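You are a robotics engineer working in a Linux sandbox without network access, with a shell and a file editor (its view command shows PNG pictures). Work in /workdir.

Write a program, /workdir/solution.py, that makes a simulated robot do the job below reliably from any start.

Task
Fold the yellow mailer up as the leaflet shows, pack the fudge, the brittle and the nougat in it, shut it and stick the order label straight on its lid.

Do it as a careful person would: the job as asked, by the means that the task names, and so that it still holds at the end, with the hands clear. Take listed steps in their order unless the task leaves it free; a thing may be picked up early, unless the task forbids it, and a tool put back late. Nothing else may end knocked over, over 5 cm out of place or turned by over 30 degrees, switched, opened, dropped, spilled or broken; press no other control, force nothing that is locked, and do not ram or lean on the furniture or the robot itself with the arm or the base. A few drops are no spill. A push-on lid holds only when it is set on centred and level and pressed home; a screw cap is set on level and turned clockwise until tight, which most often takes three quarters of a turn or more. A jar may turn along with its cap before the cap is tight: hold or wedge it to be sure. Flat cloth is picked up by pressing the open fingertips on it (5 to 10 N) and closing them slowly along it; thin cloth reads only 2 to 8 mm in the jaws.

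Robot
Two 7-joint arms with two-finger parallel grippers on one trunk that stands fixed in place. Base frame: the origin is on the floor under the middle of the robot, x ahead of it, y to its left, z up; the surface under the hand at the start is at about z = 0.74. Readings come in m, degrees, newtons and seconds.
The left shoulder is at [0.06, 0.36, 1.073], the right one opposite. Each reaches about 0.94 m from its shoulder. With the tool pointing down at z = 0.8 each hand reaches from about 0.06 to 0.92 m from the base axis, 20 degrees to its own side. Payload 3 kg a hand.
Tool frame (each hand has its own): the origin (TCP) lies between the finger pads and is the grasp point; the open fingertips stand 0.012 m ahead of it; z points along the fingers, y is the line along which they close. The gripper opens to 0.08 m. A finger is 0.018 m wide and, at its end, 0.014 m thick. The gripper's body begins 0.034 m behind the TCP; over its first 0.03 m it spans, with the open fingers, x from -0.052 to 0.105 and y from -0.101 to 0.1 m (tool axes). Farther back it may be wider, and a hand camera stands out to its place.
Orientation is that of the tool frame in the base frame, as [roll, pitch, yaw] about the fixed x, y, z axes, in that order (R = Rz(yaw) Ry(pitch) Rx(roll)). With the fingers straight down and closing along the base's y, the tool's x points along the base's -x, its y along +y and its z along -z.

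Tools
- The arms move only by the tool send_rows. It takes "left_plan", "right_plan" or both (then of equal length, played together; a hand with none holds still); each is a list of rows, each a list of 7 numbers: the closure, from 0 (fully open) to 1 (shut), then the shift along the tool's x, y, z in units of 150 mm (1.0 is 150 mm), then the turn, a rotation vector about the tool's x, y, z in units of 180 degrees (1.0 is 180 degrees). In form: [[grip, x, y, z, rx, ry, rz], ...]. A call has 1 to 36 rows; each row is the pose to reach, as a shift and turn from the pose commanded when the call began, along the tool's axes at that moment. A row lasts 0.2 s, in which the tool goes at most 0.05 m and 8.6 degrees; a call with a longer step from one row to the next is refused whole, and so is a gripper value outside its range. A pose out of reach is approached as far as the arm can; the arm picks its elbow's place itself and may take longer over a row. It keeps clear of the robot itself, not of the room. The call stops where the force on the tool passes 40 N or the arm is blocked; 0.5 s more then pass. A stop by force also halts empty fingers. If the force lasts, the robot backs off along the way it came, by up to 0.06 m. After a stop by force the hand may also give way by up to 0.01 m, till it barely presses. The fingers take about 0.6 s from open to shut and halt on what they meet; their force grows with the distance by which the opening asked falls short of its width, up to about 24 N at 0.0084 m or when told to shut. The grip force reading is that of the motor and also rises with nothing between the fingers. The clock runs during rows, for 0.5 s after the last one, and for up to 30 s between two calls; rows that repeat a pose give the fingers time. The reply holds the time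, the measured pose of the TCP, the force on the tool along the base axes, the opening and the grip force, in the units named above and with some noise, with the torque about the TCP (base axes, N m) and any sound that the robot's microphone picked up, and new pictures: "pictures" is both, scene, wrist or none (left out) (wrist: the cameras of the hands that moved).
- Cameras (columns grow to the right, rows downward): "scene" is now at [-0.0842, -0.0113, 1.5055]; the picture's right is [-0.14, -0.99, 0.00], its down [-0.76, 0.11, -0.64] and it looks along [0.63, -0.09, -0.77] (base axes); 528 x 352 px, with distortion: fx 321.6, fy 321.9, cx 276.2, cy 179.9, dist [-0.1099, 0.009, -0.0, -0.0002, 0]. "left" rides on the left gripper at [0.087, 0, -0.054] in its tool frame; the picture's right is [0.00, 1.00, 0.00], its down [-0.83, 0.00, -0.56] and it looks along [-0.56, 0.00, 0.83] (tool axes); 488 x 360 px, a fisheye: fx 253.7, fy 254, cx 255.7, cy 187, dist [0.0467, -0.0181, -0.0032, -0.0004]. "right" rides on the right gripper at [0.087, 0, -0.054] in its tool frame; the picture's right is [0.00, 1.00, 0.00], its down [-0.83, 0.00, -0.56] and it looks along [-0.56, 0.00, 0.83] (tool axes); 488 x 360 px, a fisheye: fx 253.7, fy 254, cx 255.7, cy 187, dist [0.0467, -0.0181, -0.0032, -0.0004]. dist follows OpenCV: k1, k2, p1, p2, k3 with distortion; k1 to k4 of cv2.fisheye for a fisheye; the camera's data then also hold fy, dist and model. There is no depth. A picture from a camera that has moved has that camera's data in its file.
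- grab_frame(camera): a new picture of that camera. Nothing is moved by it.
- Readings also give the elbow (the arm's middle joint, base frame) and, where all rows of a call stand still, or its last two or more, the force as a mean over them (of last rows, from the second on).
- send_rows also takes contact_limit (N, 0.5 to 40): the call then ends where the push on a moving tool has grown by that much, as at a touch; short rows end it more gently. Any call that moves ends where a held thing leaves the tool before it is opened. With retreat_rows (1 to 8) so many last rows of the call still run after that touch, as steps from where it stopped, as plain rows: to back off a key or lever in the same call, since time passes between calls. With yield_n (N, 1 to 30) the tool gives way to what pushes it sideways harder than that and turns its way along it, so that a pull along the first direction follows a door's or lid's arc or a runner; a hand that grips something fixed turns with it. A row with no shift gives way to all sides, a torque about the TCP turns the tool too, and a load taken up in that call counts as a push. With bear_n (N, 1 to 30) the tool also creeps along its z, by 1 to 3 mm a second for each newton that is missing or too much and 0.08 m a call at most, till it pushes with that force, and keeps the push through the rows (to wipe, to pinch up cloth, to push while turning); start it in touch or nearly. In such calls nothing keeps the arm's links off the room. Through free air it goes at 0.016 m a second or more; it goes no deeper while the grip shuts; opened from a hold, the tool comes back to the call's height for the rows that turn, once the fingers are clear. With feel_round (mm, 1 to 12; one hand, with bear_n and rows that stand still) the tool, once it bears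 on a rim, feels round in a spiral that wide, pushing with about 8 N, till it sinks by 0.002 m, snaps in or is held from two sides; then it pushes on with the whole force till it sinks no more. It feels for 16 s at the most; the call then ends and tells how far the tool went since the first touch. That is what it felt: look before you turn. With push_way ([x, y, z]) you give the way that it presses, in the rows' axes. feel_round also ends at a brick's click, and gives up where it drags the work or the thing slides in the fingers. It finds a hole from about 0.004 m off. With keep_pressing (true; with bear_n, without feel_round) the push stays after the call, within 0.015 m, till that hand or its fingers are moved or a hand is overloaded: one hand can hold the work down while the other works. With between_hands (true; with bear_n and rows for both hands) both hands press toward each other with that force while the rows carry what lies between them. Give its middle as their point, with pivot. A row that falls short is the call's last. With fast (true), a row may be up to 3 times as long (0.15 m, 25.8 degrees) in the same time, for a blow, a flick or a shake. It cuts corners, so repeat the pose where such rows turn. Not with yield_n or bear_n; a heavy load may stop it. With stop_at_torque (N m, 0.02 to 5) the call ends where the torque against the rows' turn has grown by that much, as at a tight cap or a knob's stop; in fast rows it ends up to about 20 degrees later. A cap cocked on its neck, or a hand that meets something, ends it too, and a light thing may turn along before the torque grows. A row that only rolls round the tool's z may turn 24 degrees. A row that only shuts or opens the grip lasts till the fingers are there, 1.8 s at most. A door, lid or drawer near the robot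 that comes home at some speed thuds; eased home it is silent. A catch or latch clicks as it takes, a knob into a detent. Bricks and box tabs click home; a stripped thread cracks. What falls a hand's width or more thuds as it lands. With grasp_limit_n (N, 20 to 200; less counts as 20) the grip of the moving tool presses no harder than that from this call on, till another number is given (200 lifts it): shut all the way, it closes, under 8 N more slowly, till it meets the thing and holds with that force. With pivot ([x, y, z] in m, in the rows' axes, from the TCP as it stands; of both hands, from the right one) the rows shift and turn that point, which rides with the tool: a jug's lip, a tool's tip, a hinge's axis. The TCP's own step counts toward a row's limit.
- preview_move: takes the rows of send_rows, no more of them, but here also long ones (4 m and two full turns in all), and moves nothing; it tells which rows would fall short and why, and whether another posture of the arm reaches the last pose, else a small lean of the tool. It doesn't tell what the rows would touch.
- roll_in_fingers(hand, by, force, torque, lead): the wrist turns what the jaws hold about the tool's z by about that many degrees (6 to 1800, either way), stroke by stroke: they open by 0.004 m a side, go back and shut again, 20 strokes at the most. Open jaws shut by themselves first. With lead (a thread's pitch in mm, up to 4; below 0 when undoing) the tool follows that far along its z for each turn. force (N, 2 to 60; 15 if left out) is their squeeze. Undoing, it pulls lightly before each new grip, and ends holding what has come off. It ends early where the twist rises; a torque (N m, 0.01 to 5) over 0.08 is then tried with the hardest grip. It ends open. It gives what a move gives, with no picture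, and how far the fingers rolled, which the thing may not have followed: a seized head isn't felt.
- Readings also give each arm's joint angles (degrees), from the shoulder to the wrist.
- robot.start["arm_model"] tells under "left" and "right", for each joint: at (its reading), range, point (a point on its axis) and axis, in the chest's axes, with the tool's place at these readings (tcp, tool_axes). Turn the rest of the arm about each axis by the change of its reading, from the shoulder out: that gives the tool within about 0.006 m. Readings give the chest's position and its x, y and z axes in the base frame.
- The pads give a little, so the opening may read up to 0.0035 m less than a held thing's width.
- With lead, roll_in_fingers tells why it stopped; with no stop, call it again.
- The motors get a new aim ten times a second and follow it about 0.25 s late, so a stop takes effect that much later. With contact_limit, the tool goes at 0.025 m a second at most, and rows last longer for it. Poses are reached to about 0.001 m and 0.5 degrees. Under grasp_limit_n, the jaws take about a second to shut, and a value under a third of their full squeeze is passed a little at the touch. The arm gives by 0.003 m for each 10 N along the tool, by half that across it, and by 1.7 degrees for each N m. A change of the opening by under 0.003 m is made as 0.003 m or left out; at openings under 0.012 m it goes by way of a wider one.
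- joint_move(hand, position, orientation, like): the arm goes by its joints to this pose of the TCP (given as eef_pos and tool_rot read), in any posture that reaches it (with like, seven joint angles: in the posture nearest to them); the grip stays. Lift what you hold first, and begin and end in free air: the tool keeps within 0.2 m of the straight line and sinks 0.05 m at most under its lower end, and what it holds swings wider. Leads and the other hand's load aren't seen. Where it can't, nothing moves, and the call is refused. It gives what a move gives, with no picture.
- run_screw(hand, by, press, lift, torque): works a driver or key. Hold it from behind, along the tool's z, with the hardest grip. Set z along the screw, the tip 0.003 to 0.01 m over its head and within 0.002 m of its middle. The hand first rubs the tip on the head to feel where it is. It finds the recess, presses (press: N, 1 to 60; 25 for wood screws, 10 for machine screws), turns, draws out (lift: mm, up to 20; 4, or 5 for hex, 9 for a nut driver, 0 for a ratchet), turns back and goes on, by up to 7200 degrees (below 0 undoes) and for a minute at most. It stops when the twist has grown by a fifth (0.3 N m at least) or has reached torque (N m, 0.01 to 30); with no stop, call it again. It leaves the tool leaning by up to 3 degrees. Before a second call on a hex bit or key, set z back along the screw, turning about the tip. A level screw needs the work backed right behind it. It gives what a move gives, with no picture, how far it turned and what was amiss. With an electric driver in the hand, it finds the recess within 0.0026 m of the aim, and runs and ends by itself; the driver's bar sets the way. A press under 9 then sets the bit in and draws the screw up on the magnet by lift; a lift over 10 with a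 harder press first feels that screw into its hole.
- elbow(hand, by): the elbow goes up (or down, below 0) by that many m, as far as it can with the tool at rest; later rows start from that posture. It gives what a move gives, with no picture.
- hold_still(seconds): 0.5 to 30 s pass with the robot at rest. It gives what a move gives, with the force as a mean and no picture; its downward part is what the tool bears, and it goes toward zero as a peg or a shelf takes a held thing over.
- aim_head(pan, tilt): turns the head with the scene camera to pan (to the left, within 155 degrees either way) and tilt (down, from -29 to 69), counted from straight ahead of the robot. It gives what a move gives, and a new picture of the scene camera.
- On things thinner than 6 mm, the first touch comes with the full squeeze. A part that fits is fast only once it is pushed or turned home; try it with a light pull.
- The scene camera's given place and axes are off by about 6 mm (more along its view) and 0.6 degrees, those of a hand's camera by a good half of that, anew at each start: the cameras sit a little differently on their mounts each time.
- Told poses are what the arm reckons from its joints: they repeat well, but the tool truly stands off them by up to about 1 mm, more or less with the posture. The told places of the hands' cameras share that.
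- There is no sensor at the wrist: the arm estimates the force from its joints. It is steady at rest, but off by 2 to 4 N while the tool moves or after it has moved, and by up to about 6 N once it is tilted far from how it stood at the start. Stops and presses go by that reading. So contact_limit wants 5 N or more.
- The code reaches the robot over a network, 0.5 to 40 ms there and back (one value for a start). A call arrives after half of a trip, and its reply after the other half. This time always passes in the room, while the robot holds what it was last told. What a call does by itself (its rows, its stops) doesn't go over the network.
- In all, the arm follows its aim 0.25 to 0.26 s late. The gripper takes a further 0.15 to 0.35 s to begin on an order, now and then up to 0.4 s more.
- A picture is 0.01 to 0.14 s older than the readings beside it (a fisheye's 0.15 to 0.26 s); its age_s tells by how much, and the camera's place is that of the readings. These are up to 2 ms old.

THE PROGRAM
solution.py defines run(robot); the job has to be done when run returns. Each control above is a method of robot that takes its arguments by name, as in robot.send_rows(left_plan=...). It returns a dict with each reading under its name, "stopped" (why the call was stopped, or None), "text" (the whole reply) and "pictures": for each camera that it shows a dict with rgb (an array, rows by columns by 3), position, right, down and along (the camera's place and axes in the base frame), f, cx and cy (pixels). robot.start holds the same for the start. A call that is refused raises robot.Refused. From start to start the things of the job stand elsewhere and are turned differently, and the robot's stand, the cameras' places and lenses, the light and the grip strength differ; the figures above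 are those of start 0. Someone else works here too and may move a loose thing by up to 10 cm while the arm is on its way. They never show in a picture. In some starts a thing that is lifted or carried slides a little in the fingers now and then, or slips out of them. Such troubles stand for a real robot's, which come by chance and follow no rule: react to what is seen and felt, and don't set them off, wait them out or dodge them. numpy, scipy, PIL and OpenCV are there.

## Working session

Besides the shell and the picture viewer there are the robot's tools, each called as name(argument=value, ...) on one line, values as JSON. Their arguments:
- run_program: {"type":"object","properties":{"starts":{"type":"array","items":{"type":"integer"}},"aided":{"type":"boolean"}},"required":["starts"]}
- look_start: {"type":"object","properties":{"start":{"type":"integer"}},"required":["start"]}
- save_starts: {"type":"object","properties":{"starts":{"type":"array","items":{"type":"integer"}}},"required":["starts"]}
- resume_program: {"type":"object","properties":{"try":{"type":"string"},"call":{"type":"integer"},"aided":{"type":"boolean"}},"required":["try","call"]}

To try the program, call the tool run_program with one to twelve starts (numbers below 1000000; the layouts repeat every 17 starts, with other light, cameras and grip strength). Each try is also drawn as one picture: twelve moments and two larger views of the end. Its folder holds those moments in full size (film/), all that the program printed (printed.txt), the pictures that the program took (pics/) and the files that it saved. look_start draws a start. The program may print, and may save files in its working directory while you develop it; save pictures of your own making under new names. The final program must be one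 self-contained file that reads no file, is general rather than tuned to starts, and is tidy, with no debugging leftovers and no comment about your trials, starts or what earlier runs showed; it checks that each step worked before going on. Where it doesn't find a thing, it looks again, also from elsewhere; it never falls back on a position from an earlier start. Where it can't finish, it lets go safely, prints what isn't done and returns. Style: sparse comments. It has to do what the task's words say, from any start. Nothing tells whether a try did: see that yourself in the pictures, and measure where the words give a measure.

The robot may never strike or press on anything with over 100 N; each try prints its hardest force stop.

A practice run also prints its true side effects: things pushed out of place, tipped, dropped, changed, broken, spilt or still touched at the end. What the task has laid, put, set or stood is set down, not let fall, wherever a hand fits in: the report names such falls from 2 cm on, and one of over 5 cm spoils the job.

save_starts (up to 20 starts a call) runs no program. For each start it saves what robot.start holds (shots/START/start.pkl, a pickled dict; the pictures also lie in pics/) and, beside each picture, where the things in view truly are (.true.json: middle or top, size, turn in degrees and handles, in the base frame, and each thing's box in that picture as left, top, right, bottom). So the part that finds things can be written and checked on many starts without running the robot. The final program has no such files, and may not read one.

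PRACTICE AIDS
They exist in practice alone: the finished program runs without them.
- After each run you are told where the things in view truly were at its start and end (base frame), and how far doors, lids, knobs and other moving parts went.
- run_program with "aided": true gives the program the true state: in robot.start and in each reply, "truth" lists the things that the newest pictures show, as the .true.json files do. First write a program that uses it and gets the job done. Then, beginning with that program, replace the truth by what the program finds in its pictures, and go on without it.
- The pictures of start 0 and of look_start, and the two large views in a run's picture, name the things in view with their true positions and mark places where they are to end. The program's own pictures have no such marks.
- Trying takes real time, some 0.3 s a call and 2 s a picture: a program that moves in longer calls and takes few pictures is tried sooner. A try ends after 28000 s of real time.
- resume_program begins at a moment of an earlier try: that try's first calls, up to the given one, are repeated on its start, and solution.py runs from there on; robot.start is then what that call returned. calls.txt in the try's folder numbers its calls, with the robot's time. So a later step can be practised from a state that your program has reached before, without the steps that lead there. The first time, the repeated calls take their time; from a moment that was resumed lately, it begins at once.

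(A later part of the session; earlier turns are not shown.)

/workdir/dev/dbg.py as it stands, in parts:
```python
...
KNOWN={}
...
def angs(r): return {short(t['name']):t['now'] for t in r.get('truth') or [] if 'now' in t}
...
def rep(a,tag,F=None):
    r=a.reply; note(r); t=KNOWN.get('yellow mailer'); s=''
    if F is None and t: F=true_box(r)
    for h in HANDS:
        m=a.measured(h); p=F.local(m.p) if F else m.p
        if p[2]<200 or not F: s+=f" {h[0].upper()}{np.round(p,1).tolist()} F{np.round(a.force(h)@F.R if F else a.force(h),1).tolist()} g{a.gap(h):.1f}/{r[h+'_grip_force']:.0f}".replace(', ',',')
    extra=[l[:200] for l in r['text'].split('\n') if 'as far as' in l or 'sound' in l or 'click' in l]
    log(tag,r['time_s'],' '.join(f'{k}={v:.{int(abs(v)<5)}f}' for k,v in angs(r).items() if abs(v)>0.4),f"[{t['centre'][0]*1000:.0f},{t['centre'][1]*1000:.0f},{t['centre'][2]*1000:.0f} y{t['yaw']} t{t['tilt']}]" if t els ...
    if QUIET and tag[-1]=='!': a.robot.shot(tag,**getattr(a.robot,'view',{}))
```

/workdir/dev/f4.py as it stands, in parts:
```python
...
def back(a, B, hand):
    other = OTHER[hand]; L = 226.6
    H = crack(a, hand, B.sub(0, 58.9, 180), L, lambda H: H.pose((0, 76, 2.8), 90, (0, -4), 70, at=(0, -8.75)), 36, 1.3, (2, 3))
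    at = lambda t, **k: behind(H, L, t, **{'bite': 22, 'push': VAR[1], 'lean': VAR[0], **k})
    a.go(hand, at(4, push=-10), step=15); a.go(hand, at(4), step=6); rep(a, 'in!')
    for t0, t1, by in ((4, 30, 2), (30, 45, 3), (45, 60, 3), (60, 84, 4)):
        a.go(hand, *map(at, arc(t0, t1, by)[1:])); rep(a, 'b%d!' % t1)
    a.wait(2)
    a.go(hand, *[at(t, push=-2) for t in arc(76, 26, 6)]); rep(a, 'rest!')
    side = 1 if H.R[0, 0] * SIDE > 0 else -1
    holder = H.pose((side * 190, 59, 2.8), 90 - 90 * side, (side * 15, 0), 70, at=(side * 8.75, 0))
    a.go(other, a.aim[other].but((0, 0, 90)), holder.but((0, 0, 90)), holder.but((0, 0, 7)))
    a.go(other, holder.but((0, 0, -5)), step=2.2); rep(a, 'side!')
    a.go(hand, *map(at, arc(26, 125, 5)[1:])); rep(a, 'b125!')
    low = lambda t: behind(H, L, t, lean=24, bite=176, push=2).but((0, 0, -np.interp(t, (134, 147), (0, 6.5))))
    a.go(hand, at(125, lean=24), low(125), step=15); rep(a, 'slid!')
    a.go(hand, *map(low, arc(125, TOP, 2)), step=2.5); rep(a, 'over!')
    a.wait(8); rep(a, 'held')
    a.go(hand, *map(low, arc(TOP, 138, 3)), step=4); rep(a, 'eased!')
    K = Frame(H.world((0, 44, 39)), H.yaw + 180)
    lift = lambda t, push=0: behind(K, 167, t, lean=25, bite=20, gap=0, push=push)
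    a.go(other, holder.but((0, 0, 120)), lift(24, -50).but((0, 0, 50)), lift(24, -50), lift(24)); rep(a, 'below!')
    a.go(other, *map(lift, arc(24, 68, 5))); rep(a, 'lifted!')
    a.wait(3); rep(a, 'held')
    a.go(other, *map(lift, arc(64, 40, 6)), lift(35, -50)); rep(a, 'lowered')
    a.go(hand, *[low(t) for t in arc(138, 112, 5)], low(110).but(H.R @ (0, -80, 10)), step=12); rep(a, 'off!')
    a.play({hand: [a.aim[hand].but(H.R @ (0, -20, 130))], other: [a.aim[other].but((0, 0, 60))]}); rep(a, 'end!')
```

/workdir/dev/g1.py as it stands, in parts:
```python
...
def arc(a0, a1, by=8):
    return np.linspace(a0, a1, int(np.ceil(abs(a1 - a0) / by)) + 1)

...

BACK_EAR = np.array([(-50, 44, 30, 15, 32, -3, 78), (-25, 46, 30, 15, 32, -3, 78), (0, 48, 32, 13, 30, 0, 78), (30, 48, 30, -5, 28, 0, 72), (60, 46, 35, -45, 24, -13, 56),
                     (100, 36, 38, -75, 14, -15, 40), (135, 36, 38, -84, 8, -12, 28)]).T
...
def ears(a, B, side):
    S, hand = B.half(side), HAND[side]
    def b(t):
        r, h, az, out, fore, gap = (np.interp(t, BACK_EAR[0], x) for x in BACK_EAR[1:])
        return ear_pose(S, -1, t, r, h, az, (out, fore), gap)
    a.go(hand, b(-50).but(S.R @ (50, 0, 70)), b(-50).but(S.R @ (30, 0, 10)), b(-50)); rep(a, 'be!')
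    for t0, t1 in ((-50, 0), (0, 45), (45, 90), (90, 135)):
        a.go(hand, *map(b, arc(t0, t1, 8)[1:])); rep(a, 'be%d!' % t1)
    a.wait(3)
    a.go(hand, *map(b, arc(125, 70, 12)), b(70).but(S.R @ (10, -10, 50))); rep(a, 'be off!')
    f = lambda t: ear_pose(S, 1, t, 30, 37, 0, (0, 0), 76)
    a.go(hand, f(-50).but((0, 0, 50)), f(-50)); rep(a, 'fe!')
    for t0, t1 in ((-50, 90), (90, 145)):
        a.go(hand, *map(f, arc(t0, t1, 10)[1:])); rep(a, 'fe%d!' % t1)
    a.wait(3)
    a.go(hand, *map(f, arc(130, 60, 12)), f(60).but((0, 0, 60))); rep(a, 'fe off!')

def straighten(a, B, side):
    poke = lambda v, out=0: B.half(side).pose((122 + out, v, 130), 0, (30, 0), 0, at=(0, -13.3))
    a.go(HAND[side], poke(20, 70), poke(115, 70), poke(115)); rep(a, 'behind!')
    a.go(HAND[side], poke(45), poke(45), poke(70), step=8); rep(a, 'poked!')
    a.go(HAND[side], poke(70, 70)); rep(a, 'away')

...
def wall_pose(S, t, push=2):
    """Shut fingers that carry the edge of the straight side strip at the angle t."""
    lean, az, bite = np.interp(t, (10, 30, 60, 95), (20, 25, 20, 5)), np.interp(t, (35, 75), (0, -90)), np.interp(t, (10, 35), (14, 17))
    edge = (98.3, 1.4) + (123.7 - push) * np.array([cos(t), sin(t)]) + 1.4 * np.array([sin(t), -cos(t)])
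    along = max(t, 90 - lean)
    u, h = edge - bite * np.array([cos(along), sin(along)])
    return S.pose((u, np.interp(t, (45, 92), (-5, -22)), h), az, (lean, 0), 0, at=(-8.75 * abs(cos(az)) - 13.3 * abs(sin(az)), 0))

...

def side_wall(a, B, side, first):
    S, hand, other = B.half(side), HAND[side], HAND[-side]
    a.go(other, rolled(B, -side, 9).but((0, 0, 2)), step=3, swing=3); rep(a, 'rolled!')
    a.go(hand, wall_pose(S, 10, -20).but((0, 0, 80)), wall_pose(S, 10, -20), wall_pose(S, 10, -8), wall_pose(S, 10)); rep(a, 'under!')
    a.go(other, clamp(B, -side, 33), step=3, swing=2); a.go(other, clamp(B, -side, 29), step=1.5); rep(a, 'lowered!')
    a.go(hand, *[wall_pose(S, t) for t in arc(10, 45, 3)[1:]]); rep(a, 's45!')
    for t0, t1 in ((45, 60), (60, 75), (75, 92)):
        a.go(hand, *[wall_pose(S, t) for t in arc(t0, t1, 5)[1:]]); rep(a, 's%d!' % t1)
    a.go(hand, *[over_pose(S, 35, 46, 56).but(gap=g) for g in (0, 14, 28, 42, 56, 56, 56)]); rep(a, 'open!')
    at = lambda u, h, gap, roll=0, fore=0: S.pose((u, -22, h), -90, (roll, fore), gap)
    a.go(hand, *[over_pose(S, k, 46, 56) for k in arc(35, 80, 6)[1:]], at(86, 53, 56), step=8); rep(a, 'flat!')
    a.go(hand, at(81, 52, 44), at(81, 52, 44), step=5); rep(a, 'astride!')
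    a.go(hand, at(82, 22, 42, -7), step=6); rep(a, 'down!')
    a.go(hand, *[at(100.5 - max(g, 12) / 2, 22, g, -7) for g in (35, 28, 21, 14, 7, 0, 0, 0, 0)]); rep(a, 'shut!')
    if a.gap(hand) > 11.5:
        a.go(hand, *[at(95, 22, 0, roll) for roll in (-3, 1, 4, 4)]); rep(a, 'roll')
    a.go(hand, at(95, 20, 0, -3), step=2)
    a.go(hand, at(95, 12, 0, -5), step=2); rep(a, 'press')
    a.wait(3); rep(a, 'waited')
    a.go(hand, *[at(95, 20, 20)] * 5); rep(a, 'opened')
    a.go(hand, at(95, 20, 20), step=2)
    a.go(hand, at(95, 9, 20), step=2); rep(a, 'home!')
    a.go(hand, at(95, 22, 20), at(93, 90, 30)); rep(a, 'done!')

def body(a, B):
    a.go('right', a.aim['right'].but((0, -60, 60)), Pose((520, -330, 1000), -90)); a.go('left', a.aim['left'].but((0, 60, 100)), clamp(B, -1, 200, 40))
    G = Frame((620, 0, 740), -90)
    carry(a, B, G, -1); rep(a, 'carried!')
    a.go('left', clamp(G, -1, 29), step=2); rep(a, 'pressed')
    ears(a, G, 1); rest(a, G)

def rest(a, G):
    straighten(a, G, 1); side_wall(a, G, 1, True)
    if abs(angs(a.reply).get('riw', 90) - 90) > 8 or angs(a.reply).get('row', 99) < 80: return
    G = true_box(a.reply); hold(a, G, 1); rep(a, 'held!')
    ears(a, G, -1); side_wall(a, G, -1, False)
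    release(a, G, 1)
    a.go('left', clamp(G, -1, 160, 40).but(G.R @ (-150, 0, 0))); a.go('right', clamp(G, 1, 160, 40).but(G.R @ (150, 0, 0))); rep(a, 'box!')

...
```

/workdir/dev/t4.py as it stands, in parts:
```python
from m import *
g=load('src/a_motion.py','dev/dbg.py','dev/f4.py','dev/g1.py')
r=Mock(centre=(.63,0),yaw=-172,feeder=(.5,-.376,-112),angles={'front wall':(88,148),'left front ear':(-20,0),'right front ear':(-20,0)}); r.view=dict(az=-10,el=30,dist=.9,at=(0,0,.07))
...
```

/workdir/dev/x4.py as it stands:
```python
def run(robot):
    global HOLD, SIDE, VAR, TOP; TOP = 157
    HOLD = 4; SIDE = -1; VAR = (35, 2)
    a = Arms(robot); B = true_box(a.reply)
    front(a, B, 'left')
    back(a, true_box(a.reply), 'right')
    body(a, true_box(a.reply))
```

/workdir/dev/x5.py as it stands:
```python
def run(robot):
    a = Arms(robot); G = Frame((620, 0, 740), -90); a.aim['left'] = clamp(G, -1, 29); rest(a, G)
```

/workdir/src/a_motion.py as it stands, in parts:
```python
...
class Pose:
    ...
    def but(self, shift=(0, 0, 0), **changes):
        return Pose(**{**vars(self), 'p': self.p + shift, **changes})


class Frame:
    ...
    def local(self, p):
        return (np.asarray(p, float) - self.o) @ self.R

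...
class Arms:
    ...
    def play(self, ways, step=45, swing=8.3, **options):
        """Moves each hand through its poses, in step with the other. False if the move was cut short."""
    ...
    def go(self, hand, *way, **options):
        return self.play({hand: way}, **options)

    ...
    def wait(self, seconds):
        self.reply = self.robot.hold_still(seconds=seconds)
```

```bash
cd /workdir; ./lg 9 | sed -E 's/ (low|lwt|liw)=[0-2]\.[0-9]//g' | grep -vE "^(s[4-7]|fe[0-9!])" | cut -c1-170 | head -52
```

```text
/workdir/runs/044_start9
behind! 168.8 lfe=-25 fw=90 l=-0.8 rbe=72 lbe=-27 tf=-1.4 [622,-1,742 y-90.0 t0]  L[1.4,2.2,3.9] R[0.0,1.6,-1.3]  
poked! 172.1 rlw=1.4 lfe=-25 fw=90 rbe=72 l=1.7 lbe=-27 [622,-1,741 y-90.0 t0]  L[-1.0,1.8,5.1] R[-0.9,-0.4,0.0]  
away 173.2 lfe=-25 fw=90 rlw=1.4 lbe=-27 bw=92 l=1.6 [622,-1,742 y-90.0 t0]  L[-0.9,2.1,3.8] R[-0.2,-1.0,-0.5]  
rolled! 174.5 lfe=-25 fw=90 low=6 rlw=1.4 lbe=-27 rbe=72 [621,1,759 y-90.0 t9]  L[0.2,1.9,0.4] R[-0.3,-0.5,-1.1]  
under! 176.4 lfe=-25 fw=90 low=7 lbe=-27 [621,1,760 y-90.0 t9]  L[-1.5,3.2,0.5] R[1.4,-0.1,0.4]  
lowered! 179.0 riw=4.4 lfe=-25 rwt=5 fw=90 row=8 rbe=72 rfe=83 [622,-1,742 y-90.0 t0]  L[-2.0,0.4,5.3] R[1.5,0.4,0.5]  
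s92! 186.6 riw=6 lfe=-25 rwt=6 fw=90 rfe=89 row=87 rlw=1.4 rbe=89 [622,-1,742 y-90.0 t0]  L[-0.8,1.6,4.5] R[2.4,0.8,-0.4]  
open! 189.3 lfe=-25 riw=14 rwt=22 fw=90 rfe=90 row=90 rlw=1.4 rbe=90 [622,0,742 y-90.0 t0]  L[-2.6,1.2,7.4] R[3.7,2.6,-1.1]  
flat! 192.1 rwt=71 riw=36 rfe=90 row=90 lfe=-25 rbe=95 fw=90 rlw=1.4 [623,0,741 y-89.0 t0]  L[-1.3,1.4,6.6] R[1.2,0.6,3.7]  
astride! 193.2 rwt=76 riw=34 rfe=89 row=89 lfe=-25 rbe=93 fw=90 rlw=1.4 [623,0,741 y-89.0 t0]  L[-1.3,1.3,6.9] R[0.5,0.9,4.2]  
down! 195.5 rfe=89 riw=72 row=88 rwt=74 lfe=-25 rbe=89 fw=90 bw=82 [623,0,742 y-89.0 t0]  L[-1.2,1.5,6.8] R[2.1,0.1,1.8]  
shut! 197.9 rfe=90 riw=112 row=90 rwt=68 lfe=-25 rbe=90 fw=90 rlw=1.4 [623,2,742 y-89.0 t0]  L[-5.4,1.3,6.4] R[3.0,-0.3,3.1]  
press 200.4 rfe=90 riw=113 row=90 rwt=66 lfe=-25 rbe=90 fw=90 rlw=1.4 [623,1,741 y-89.0 t0]  L[-4.5,2.9,5.0] R[5.7,-9.1,23.3]  
waited 203.9 rfe=90 riw=112 row=90 rwt=68 lfe=-25 rbe=90 fw=90 rlw=1.4 [623,2,741 y-89.0 t0]  L[-4.5,2.8,5.2] R[5.4,-8.6,23.2]  
opened 205.4 rfe=90 row=90 riw=107 rwt=65 lfe=-25 rbe=89 fw=90 bw=83 [622,-1,742 y-90.0 t0]  L[-1.0,1.9,7.6] R[-1.0,1.4,-0.7]  
home! 207.8 rfe=90 row=89 riw=97 rwt=74 lfe=-25 rbe=89 fw=90 bw=83 [622,-1,741 y-90.0 t0]  L[-0.6,3.4,5.2] R[1.1,-5.7,16.8]  
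done! 209.4 lfe=-25 riw=66 rwt=41 rfe=87 fw=90 row=51 rbe=81 rlw=1.4 [622,-1,742 y-90.0 t0]  L[0.0,2.7,5.0] R[0.2,0.3,1.7]  
```

```bash
cd /workdir; python - <<'E'
s=open('dev/f4.py').read()
i=s.index("    a.go(hand, *map(low, arc(125, TOP, 2)), step=2.5)")
s=s[:i]+'''    a.go(hand, *map(low, arc(125, 149, 2)), step=2.5); rep(a, 'over!')
    for t in arc(153, TOP, 4):
        a.wait(4); a.go(hand, low(t), step=1.5); rep(a, 'over%d' % t)
    a.wait(8); rep(a, 'held')
    a.go(hand, *[low(t) for t in arc(TOP, 118, 5)], low(115).but(H.R @ (0, -80, 10)), step=8); rep(a, 'off!')
    a.play({hand: [a.aim[hand].but(H.R @ (0, -20, 130))], other: [holder.but((0, 0, 100))]}); rep(a, 'end!')
'''
open('dev/f4.py','w').write(s)
s=open('dev/x4.py').read().replace("TOP = 157","TOP = 164")
open('dev/x4.py','w').write(s)
s=open('dev/g1.py').read().replace("straighten(a, G, 1); side_wall","side_wall").replace("(-50, 44,","(-55, 44,").replace("b(-50)","b(-55)").replace("((-50, 0), (0, 45)","((-55, 0), (0, 45)")
open('dev/g1.py','w').write(s)
s=open('dev/dbg.py').read()
s=s.replace("    extra=[","""    for x in r.get('truth') or []:
        if x['name'].endswith('lid wing') and abs(x['now'])<20 and 'bw' not in angs(r) and F: s=f" bw~{np.degrees(np.arccos(np.clip((F.local(np.array(x['centre'])*1000)[1]-58.9)/116,-1,1))):.0f}"+s; break
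    extra=[""").replace("'click' in l]","'heard' in l]")
open('dev/dbg.py','w').write(s)
E
cat src/a_motion.py dev/dbg.py dev/f4.py dev/g1.py dev/x4.py > solution.py
```

```text
(no output)
```

run_program(starts=[9], aided=true)

```text
start 9: the program ran to its end; ended at 218 s after 88 calls; force stops 2, the hardest at 40 N; side effects: sw box front is still touched; picture: runs/045_start9/film.png
truly, at the start (base frame, m): yellow mailer middle [0.629, -0.001, 0.741], turned -172.0 degrees; fudge middle [0.499, 0.239, 0.748], turned 129.0 degrees; yellow mailer inside top [0.629, -0.005, 0.743], turned -172.0 degrees; brittle middle [0.656, 0.316, 0.748], turned -70.0 degrees; nougat middle [0.496, 0.387, 0.748], turned 102.0 degrees; order label middle [0.46, -0.359, 0.815], turned -112.0 degrees; yellow mailer right back ear middle [0.522, -0.105, 0.741], turned to 0.0 degrees (shut 90.0, open 0.0); yellow mailer right lid wing middle [0.547, -0.192, 0.741], turned to 0.0 degrees (shut 90.0, open 0.0); yellow mailer right outer wall middle [0.502, -0.02, 0.741], turned to -0.0 degrees (shut 90.0, open 0.0); yellow mailer back wall middle [0.642, -0.089, 0.741], turned to -0.0 degrees (shut 90.0, open 0.0); yellow mailer right wall top middle [0.469, -0.025, 0.741], turned to 0.0 degrees (shut 90.0, open 0.0); yellow mailer right inner wall middle [0.437, -0.029, 0.741], turned to 0.0 degrees (shut 90.0, open 0.0); yellow mailer lid middle [0.654, -0.175, 0.741], turned to -0.0 degrees (shut 90.0, open 0.0); yellow mailer right front ear middle [0.496, 0.068, 0.741], turned to -0.0 degrees (shut 90.0, open 0.0); yellow mailer tuck flap middle [0.666, -0.257, 0.741], turned to -0.0 degrees (shut 90.0, open 0.0); yellow mailer front wall middle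 [0.616, 0.086, 0.741], turned to 0.0 degrees (shut 90.0, open 0.0)
truly, at the end (base frame, m): yellow mailer middle [0.621, -0.002, 0.742], turned -90.0 degrees; fudge middle [0.499, 0.239, 0.748], turned 129.0 degrees; yellow mailer inside top [0.625, -0.002, 0.743], turned -90.0 degrees; brittle middle [0.656, 0.316, 0.748], turned -70.0 degrees; nougat middle [0.496, 0.387, 0.748], turned 102.0 degrees; order label middle [0.46, -0.36, 0.815], turned -112.0 degrees; yellow mailer right inner wall middle [0.621, -0.111, 0.807], turned to 69.7 degrees (shut 90.0, open 0.0); yellow mailer left front ear middle [0.551, 0.117, 0.77], turned to -26.1 degrees (shut 90.0, open 0.0); yellow mailer right wall top middle [0.621, -0.137, 0.792], turned to 34.4 degrees (shut 90.0, open 0.0); yellow mailer right front ear middle [0.588, -0.098, 0.771], turned to 86.7 degrees (shut 90.0, open 0.0); yellow mailer front wall middle [0.562, -0.002, 0.771], turned to 89.8 degrees (shut 90.0, open 0.0); yellow mailer right outer wall middle [0.621, -0.119, 0.765], turned to 51.0 degrees (shut 90.0, open 0.0); yellow mailer left outer wall middle [0.622, 0.126, 0.742], turned to 0.8 degrees (shut 90.0, open 0.0); yellow mailer right back ear middle [0.658, -0.101, 0.774], turned to 80.8 degrees (shut 90.0, open 0.0); yellow mailer right lid wing middle [0.688, -0.11, 0.859], turned to -1.3 degrees (shut 90.0, open 0.0); yellow mailer left wall top middle [0.622, 0.159, 0.742], turned to 1.3 degrees (shut 90.0, open 0.0)
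truly, parts that move: yellow mailer right back ear turns from 90 (shut) to 0 (open) degrees: 0 at the start, -40.4 to 128 on the way, 80.8 at the end; yellow mailer right lid wing turns from 90 (shut) to 0 (open) degrees: 0 at the start, -1.3 to 0 on the way, -1.3 at the end; yellow mailer right outer wall turns from 90 (shut) to 0 (open) degrees: -0 at the start, -0 to 90.5 on the way, 51 at the end; yellow mailer back wall turns from 90 (shut) to 0 (open) degrees: -0 at the start, -0 to 151.1 on the way, 79 at the end; yellow mailer right wall top turns from 90 (shut) to 0 (open) degrees: 0 at the start, -0.1 to 66.3 on the way, 34.4 at the end; yellow mailer right inner wall turns from 90 (shut) to 0 (open) degrees: 0 at the start, 0 to 121.7 on the way, 69.7 at the end; yellow mailer lid turns from 90 (shut) to 0 (open) degrees: -0 at the start, -0 to 21.9 on the way, 8.2 at the end; yellow mailer right front ear turns from 90 (shut) to 0 (open) degrees: -0 at the start, -51.3 to 146.8 on the way, 86.7 at the end
```

```bash
cd /workdir; ./lg 9 | sed -E 's/ (low|lwt|liw)=[0-2]\.[0-9]//g; s/ tf=[-0-9.]+//; s/ \[[-0-9,]+ y[-0-9.]+ t0\]//' | sed -n '/^slid/,$p' | grep -vE "^(s[4-7]|fe[0-9!])" | cut -c1-150 | head -60
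```

```text
slid! 87.4 bw=105 l=9 rfe=-26 fw=90  L[-0.2,-4.3,14.5] R[0.4,3.1,2.2]  
over! 91.7 bw=136 rbe=-1.4 l=9 fw=90 rfe=-26 lbe=-1.4  L[-0.6,-0.7,11.9] R[-1.4,3.6,10.3]  
over153 97.3 bw=140 rbe=-7 l=9 fw=90 rfe=-26 lbe=-7  L[-0.8,-0.6,11.6] R[2.2,4.3,14.7]  
over156 102.9 bw=143 rbe=-14 l=9 fw=90 rfe=-26 lbe=-14  L[-0.9,-0.8,11.8] R[2.7,4.7,16.3]  
over160 108.5 bw=146 rbe=-21 l=9 fw=90 rfe=-26 lbe=-21  L[-1.4,-0.3,11.3] R[4.9,6.1,20.5]  
over164 114.1 bw=149 rbe=-29 l=7 fw=90 rfe=-26 lbe=-29  L[-1.5,-0.4,11.2] R[6.4,5.6,22.4]  
held 122.6 bw=151 rbe=-40 l=2.8 fw=90 rfe=-26 lbe=-40  L[-1.4,-0.6,11.6] R[4.5,3.9,19.5]  
off! 127.5 rbe=-20 bw=91 rfe=-26 l=8 lbe=-20  L[-0.7,-1.2,11.9] R[0.4,0.8,0.2]  
end! 128.6 rbe=-20 rfe=-26 l=8 bw=91  L[-1.4,0.5,0.5] R[-1.8,-0.7,-1.1]  
pinched! 140.9 lfe=-26 fw=90 lbe=-20 bw=87 l=9 rfe=-26  L[-1.6,-0.6,1.0]  
carried! 145.6 lfe=-26 fw=90 lbe=-20 bw=86 l=8 rfe=-26  L[-0.5,1.8,0.9]  
pressed 146.5 lfe=-26 fw=90 lbe=-20 bw=86 l=8 rfe=-26  L[-0.5,0.4,7.1]  
be! 149.8 rbe=-20 lfe=-26 fw=90 rlw=-1.3 bw=85  L[-1.7,1.7,7.1] R[-0.5,-0.1,-1.0]  
be0! 152.4 lfe=-26 rbe=1.7 fw=90 rlw=-1.3 rfe=-26  bw~93 L[-1.6,1.9,7.1] R[1.0,1.1,0.0]  
be45! 154.5 rbe=47 lfe=-26 rfe=-26 fw=92 rlw=-1.3 [621,-1,743 y-90.0 t2]  bw~98 L[-1.1,1.6,6.0] R[1.2,2.5,-1.5]  
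be90! 157.1 rbe=94 lfe=-26 fw=90 rfe=-26 rlw=-1.3 bw=82  L[-1.1,0.9,6.4] R[0.5,0.8,-0.6]  
be135! 160.7 rbe=128 lfe=-26 bw=78 fw=90 rlw=-1.3 l=8 rfe=-26  L[-1.1,1.1,6.1] R[0.7,-0.3,0.4]  
be off! 166.9 lfe=-26 fw=90 rbe=72 rlw=-1.3 rfe=-26  bw~82 L[-1.8,0.5,6.5] R[-0.5,2.5,0.4]  
fe off! 180.6 lfe=-26 fw=90 rfe=83 lbe=-20 bw=78  L[-0.9,1.2,6.2] R[0.1,0.7,0.2]  
rolled! 182.1 lfe=-26 rfe=83 fw=91 low=7 rbe=72 [620,0,761 y-90.0 t9]  L[-0.2,2.1,0.9] R[0.0,0.4,0.9]  
under! 184.2 lfe=-26 fw=91 low=6 lbe=-18 rfe=83 [621,1,761 y-90.0 t9]  L[-1.0,3.0,0.3] R[0.2,1.7,-0.5]  
lowered! 186.8 riw=4.2 lfe=-26 rwt=4.8 fw=90 row=9 rfe=83 rbe=72  L[-2.8,0.5,8.3] R[1.3,0.7,-1.0]  
s92! 194.4 riw=6 lfe=-26 rwt=7 fw=90 row=87 rfe=89 rlw=-1.3 rbe=89  bw~81 L[-3.1,2.1,5.6] R[3.1,1.9,0.0]  
open! 197.3 lfe=-26 riw=14 rwt=22 fw=90 rfe=90 row=90 rlw=-1.3 rbe=91  bw~81 L[-4.0,2.0,6.2] R[1.8,1.1,1.0]  
flat! 200.0 rwt=65 riw=41 rfe=90 row=90 lfe=-26 rbe=97 fw=90 rlw=-1.3  bw~82 L[-3.5,1.6,6.7] R[1.2,-1.0,4.0]  
astride! 201.1 rwt=66 riw=44 rfe=89 row=88 lfe=-26 rbe=92 fw=90 rlw=-1.3  bw~82 L[-3.5,2.4,6.1] R[0.5,0.9,1.9]  
down! 202.8 rfe=90 riw=88 row=89 rwt=57 lfe=-26 rbe=90 fw=90 bw=79  L[-2.7,2.3,6.0] R[-0.4,-1.0,1.2]  
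shut! 205.9 rfe=90 riw=121 row=90 rwt=57 lfe=-26 rbe=90 fw=90 rlw=-1.3  bw~85 L[-1.9,1.3,6.0] R[4.8,0.8,2.3]  
roll 207.3 rfe=90 riw=122 row=90 rwt=57 lfe=-26 rbe=90 fw=90 rlw=-1.3  bw~85 L[-2.2,0.5,6.0] R[-2.2,0.5,-0.2]  
press 209.7 rfe=90 riw=119 row=90 rwt=60 lfe=-26 rbe=90 fw=90 rlw=-1.3  bw~86 L[-1.2,1.9,4.4] R[8.5,-6.2,23.1]  
waited 213.2 rfe=90 riw=119 row=90 rwt=61 lfe=-26 rbe=90 fw=90 rlw=-1.3  bw~86 L[-2.5,1.7,5.6] R[7.5,-4.7,21.6]  
opened 214.7 rfe=90 row=90 riw=115 rwt=56 lfe=-26 rbe=90 fw=90 rlw=-1.3  bw~86 L[-1.3,1.1,5.9] R[0.5,-0.2,0.0]  
home! 217.1 rfe=90 row=90 riw=106 rwt=65 lfe=-26 rbe=90 fw=90 rlw=-1.3  bw~86 L[-0.6,2.0,5.1] R[1.7,-6.1,18.4]  
done! 218.2 riw=70 lfe=-26 rwt=34 rfe=87 fw=90 row=51 rbe=81 rlw=-1.3  bw~86 L[0.4,1.9,5.4] R[0.8,0.7,0.5]  
```

```bash
cd /workdir; python - <<'E'
s=open('dev/dbg.py').read()
s=s.replace("/116,-1,1))):.0f}","/116,-1,1)))-KNOWN.get('yellow mailer lid',{}).get('now',0)/2:.0f}")
open('dev/dbg.py','w').write(s)
s=open('dev/g1.py').read()
s=s.replace("    for t0, t1 in ((45, 60), (60, 75), (75, 92)):","""    if first:
        a.go(hand, *[wall_pose(S, t) for t in arc(45, 20, 5)[1:]], wall_pose(S, 18, -30), wall_pose(S, 18, -30).but((0, 0, 100))); rep(a, 'left')
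        straighten(a, B, side)
        a.go(hand, wall_pose(S, 12, -30).but((0, 0, 100)), wall_pose(S, 12, -30), wall_pose(S, 12)); rep(a, 'back')
        a.go(hand, *[wall_pose(S, t) for t in arc(12, 45, 4)[1:]]); rep(a, 's45!')
    for t0, t1 in ((45, 60), (60, 75), (75, 92)):""")
i=s.index("    a.go(hand, *[at(100.5 - max(g, 12)"); j=s.index("def body")
s=s[:i]+'''    a.go(hand, *[at(100.5 - max(g, 12) / 2, 22, g, -7) for g in (35, 28, 21, 13, 13, 13, 13)]); rep(a, 'near!')
    a.go(hand, at(94, 19, 13, -3), step=2)
    a.go(hand, at(94, 10, 13, -3), step=2); rep(a, 'palm')
    a.go(hand, *[at(95, 10, 0, -3)] * 5); rep(a, 'shut!')
    a.wait(4); rep(a, 'waited')
    a.go(hand, *[at(95, 17, 20)] * 5); rep(a, 'opened')
    a.go(hand, at(95, 17, 20), step=2)
    a.go(hand, at(95, 7, 20), step=2); rep(a, 'home!')
    a.go(hand, at(95, 22, 20), at(93, 90, 30)); rep(a, 'done!')

'''+s[j:]
open('dev/g1.py','w').write(s)
E
cat src/a_motion.py dev/dbg.py dev/g1.py dev/x5.py > solution.py
```

```text
(no output)
```

resume_program(try="043_start9", call=63, aided=true)

```text
start 9: the program ran to its end; ended at 220 s after 27 calls; force stops 0; side effects: sw box front is still touched; picture: runs/046_start9/film.png
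truly, at the start (base frame, m): yellow mailer middle [0.629, -0.001, 0.741], turned -172.0 degrees; fudge middle [0.499, 0.239, 0.748], turned 129.0 degrees; yellow mailer inside top [0.629, -0.005, 0.743], turned -172.0 degrees; brittle middle [0.656, 0.316, 0.748], turned -70.0 degrees; nougat middle [0.496, 0.387, 0.748], turned 102.0 degrees; order label middle [0.46, -0.359, 0.815], turned -112.0 degrees; yellow mailer right back ear middle [0.522, -0.105, 0.741], turned to 0.0 degrees (shut 90.0, open 0.0); yellow mailer right lid wing middle [0.547, -0.192, 0.741], turned to 0.0 degrees (shut 90.0, open 0.0); yellow mailer right outer wall middle [0.502, -0.02, 0.741], turned to -0.0 degrees (shut 90.0, open 0.0); yellow mailer back wall middle [0.642, -0.089, 0.741], turned to -0.0 degrees (shut 90.0, open 0.0); yellow mailer right wall top middle [0.469, -0.025, 0.741], turned to 0.0 degrees (shut 90.0, open 0.0); yellow mailer right inner wall middle [0.437, -0.029, 0.741], turned to 0.0 degrees (shut 90.0, open 0.0); yellow mailer lid middle [0.654, -0.175, 0.741], turned to -0.0 degrees (shut 90.0, open 0.0); yellow mailer right front ear middle [0.496, 0.068, 0.741], turned to -0.0 degrees (shut 90.0, open 0.0); yellow mailer tuck flap middle [0.666, -0.257, 0.741], turned to -0.0 degrees (shut 90.0, open 0.0); yellow mailer front wall middle [0.616, 0.086, 0.741], turned to 0.0 degrees (shut 90.0, open 0.0)
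truly, at the end (base frame, m): yellow mailer middle [0.622, 0.0, 0.744], turned -90.0 degrees; fudge middle [0.499, 0.239, 0.748], turned 129.0 degrees; yellow mailer inside top [0.626, 0.0, 0.746], turned -90.0 degrees; brittle middle [0.656, 0.316, 0.748], turned -70.0 degrees; nougat middle [0.496, 0.387, 0.748], turned 102.0 degrees; order label middle [0.46, -0.36, 0.815], turned -112.0 degrees; yellow mailer right inner wall middle [0.623, -0.107, 0.813], turned to 63.4 degrees (shut 90.0, open 0.0); yellow mailer left front ear middle [0.551, 0.119, 0.769], turned to -25.0 degrees (shut 90.0, open 0.0); yellow mailer right wall top middle [0.623, -0.134, 0.797], turned to 39.5 degrees (shut 90.0, open 0.0); yellow mailer right front ear middle [0.59, -0.096, 0.775], turned to 86.7 degrees (shut 90.0, open 0.0); yellow mailer front wall middle [0.563, 0.0, 0.773], turned to 89.9 degrees (shut 90.0, open 0.0); yellow mailer right outer wall middle [0.623, -0.116, 0.77], turned to 50.9 degrees (shut 90.0, open 0.0); yellow mailer left outer wall middle [0.621, 0.128, 0.741], turned to 1.6 degrees (shut 90.0, open 0.0); yellow mailer right back ear middle [0.66, -0.098, 0.778], turned to 81.3 degrees (shut 90.0, open 0.0); yellow mailer right lid wing middle [0.695, -0.105, 0.864], turned to 1.4 degrees (shut 90.0, open 0.0); yellow mailer left wall top middle [0.621, 0.161, 0.742], turned to 1.2 degrees (shut 90.0, open 0.0)
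truly, parts that move: yellow mailer right back ear turns from 90 (shut) to 0 (open) degrees: 0 at the start, 0 to 96.1 on the way, 81.3 at the end; yellow mailer right lid wing turns from 90 (shut) to 0 (open) degrees: 0 at the start, 0 to 1.5 on the way, 1.4 at the end; yellow mailer right outer wall turns from 90 (shut) to 0 (open) degrees: -0 at the start, -0 to 90.5 on the way, 50.9 at the end; yellow mailer back wall turns from 90 (shut) to 0 (open) degrees: -0 at the start, -0 to 90 on the way, 83.1 at the end; yellow mailer right wall top turns from 90 (shut) to 0 (open) degrees: 0 at the start, -0.1 to 74.2 on the way, 39.5 at the end; yellow mailer right inner wall turns from 90 (shut) to 0 (open) degrees: 0 at the start, 0 to 113.2 on the way, 63.4 at the end; yellow mailer lid turns from 90 (shut) to 0 (open) degrees: -0 at the start, -0.8 to 1.6 on the way, 1.6 at the end; yellow mailer right front ear turns from 90 (shut) to 0 (open) degrees: -0 at the start, -0 to 90.1 on the way, 86.7 at the end
```

```bash
cd /workdir; cat > lf <<'E'
#!/bin/bash
./lg $1 $2 | sed -E 's/ (low|lwt|liw|row|rwt|riw|rlw|llw|tf)=-?[0-2]\.[0-9]//g; s/ \[[-0-9,]+ y[-0-9.]+ t0\]//; s/ +/ /g' | cut -c1-${W:-150}
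E
chmod +x lf; ./lf 9 | sed -E 's/ (lfe|lbe)=-2[0-9]//g' | head -64
```

```text
/workdir/runs/046_start9
rolled! 167.8 rfe=83 fw=91 low=7 rbe=72 [620,1,760 y-90.0 t9] L[-1.6,3.0,0.7] R[0.7,1.1,-1.3] 
under! 169.9 fw=91 low=6 bw=80 [621,1,760 y-90.0 t9] L[-0.3,1.3,0.3] R[0.5,0.5,-0.5] 
lowered! 172.5 riw=4.3 rwt=4.9 fw=90 row=9 rfe=83 rbe=72 L[-2.7,-0.5,8.5] R[1.0,0.8,-0.9] 
s45! 175.4 riw=10 rwt=11 fw=90 row=34 rfe=84 rbe=72 bw~79 L[-1.6,0.4,6.4] R[2.6,1.0,0.8] 
left 178.1 fw=90 bw=80 L[-1.7,0.3,7.1] R[-0.5,-0.9,-1.4] 
behind! 180.0 fw=90 l=-0.8 rbe=72 bw~79 L[0.1,0.8,6.8] R[-1.0,0.7,-1.0] 
poked! 183.3 fw=90 rbe=72 l=1.6 bw=90 L[-1.4,-0.4,7.9] R[-1.3,-0.5,0.0] 
away 184.2 fw=90 bw=90 L[-1.4,0.1,7.8] R[-1.5,0.6,0.2] 
back 186.2 fw=90 row=9 rbe=72 rfe=83 L[-3.5,-0.1,8.6] R[7.3,1.6,1.9] 
s45! 188.9 riw=9 rwt=10 fw=90 row=35 rfe=84 rbe=74 bw~83 L[-2.2,1.3,6.6] R[1.3,-0.0,-1.2] 
s60! 190.6 riw=8 rwt=9 fw=90 row=51 rfe=86 rbe=78 bw~79 L[-0.8,1.8,5.8] R[2.5,0.1,0.3] 
s75! 192.3 riw=7 rwt=8 fw=90 row=68 rfe=88 rbe=84 bw~79 L[-0.4,1.8,5.9] R[1.7,0.2,1.5] 
s92! 193.6 riw=6 rwt=6 fw=90 rfe=89 row=87 rbe=89 bw~79 L[-0.8,2.2,5.9] R[1.8,1.4,2.5] 
open! 196.5 riw=14 rwt=22 fw=90 rfe=90 row=90 rbe=91 bw~79 L[-1.2,1.2,7.2] R[2.7,1.4,-0.2] 
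flat! 199.2 rwt=70 riw=37 rfe=90 row=90 rbe=96 fw=90 bw~81 L[-0.6,1.9,7.7] R[0.4,-0.2,3.3] 
astride! 200.3 rwt=74 riw=35 rfe=89 row=88 rbe=92 fw=90 bw~81 L[-0.3,2.3,7.2] R[0.2,-2.0,1.8] 
down! 202.8 rfe=90 riw=76 row=89 rwt=70 rbe=90 fw=90 bw=81 L[0.5,2.9,7.3] R[1.3,0.3,2.3] 
near! 205.0 rfe=90 riw=113 row=90 rwt=67 rbe=90 fw=90 bw~83 L[-0.0,3.3,1.5] R[0.0,0.7,2.3] stopped in row 7 (right hand): the held thing left 
palm 208.2 rfe=90 row=90 riw=107 rwt=69 rbe=90 fw=90 bw=83 L[2.2,5.4,-0.3] R[1.6,-7.3,16.7] 
shut! 209.7 rfe=90 row=90 riw=110 rwt=70 rbe=90 fw=90 bw=83 L[1.6,4.8,-0.4] R[2.1,-5.3,17.2] 
waited 214.2 rfe=90 row=90 riw=110 rwt=70 rbe=90 fw=90 bw=83 L[1.5,5.2,-0.4] R[2.2,-5.3,16.9] 
opened 215.8 rfe=90 row=90 riw=104 rwt=70 rbe=90 fw=90 bw=83 L[3.6,3.8,-0.5] R[-1.4,-0.8,3.9] 
home! 218.0 rfe=90 row=90 riw=103 rwt=72 rbe=90 fw=89 bw=83 L[3.5,4.7,-0.5] R[2.3,-8.0,22.5] 
done! 219.6 riw=63 rwt=40 rfe=87 fw=90 row=51 rbe=81 [622,0,744 y-90.0 t2] bw~82 L[0.1,2.9,1.9] R[-0.1,0.9,-0.4] 
```

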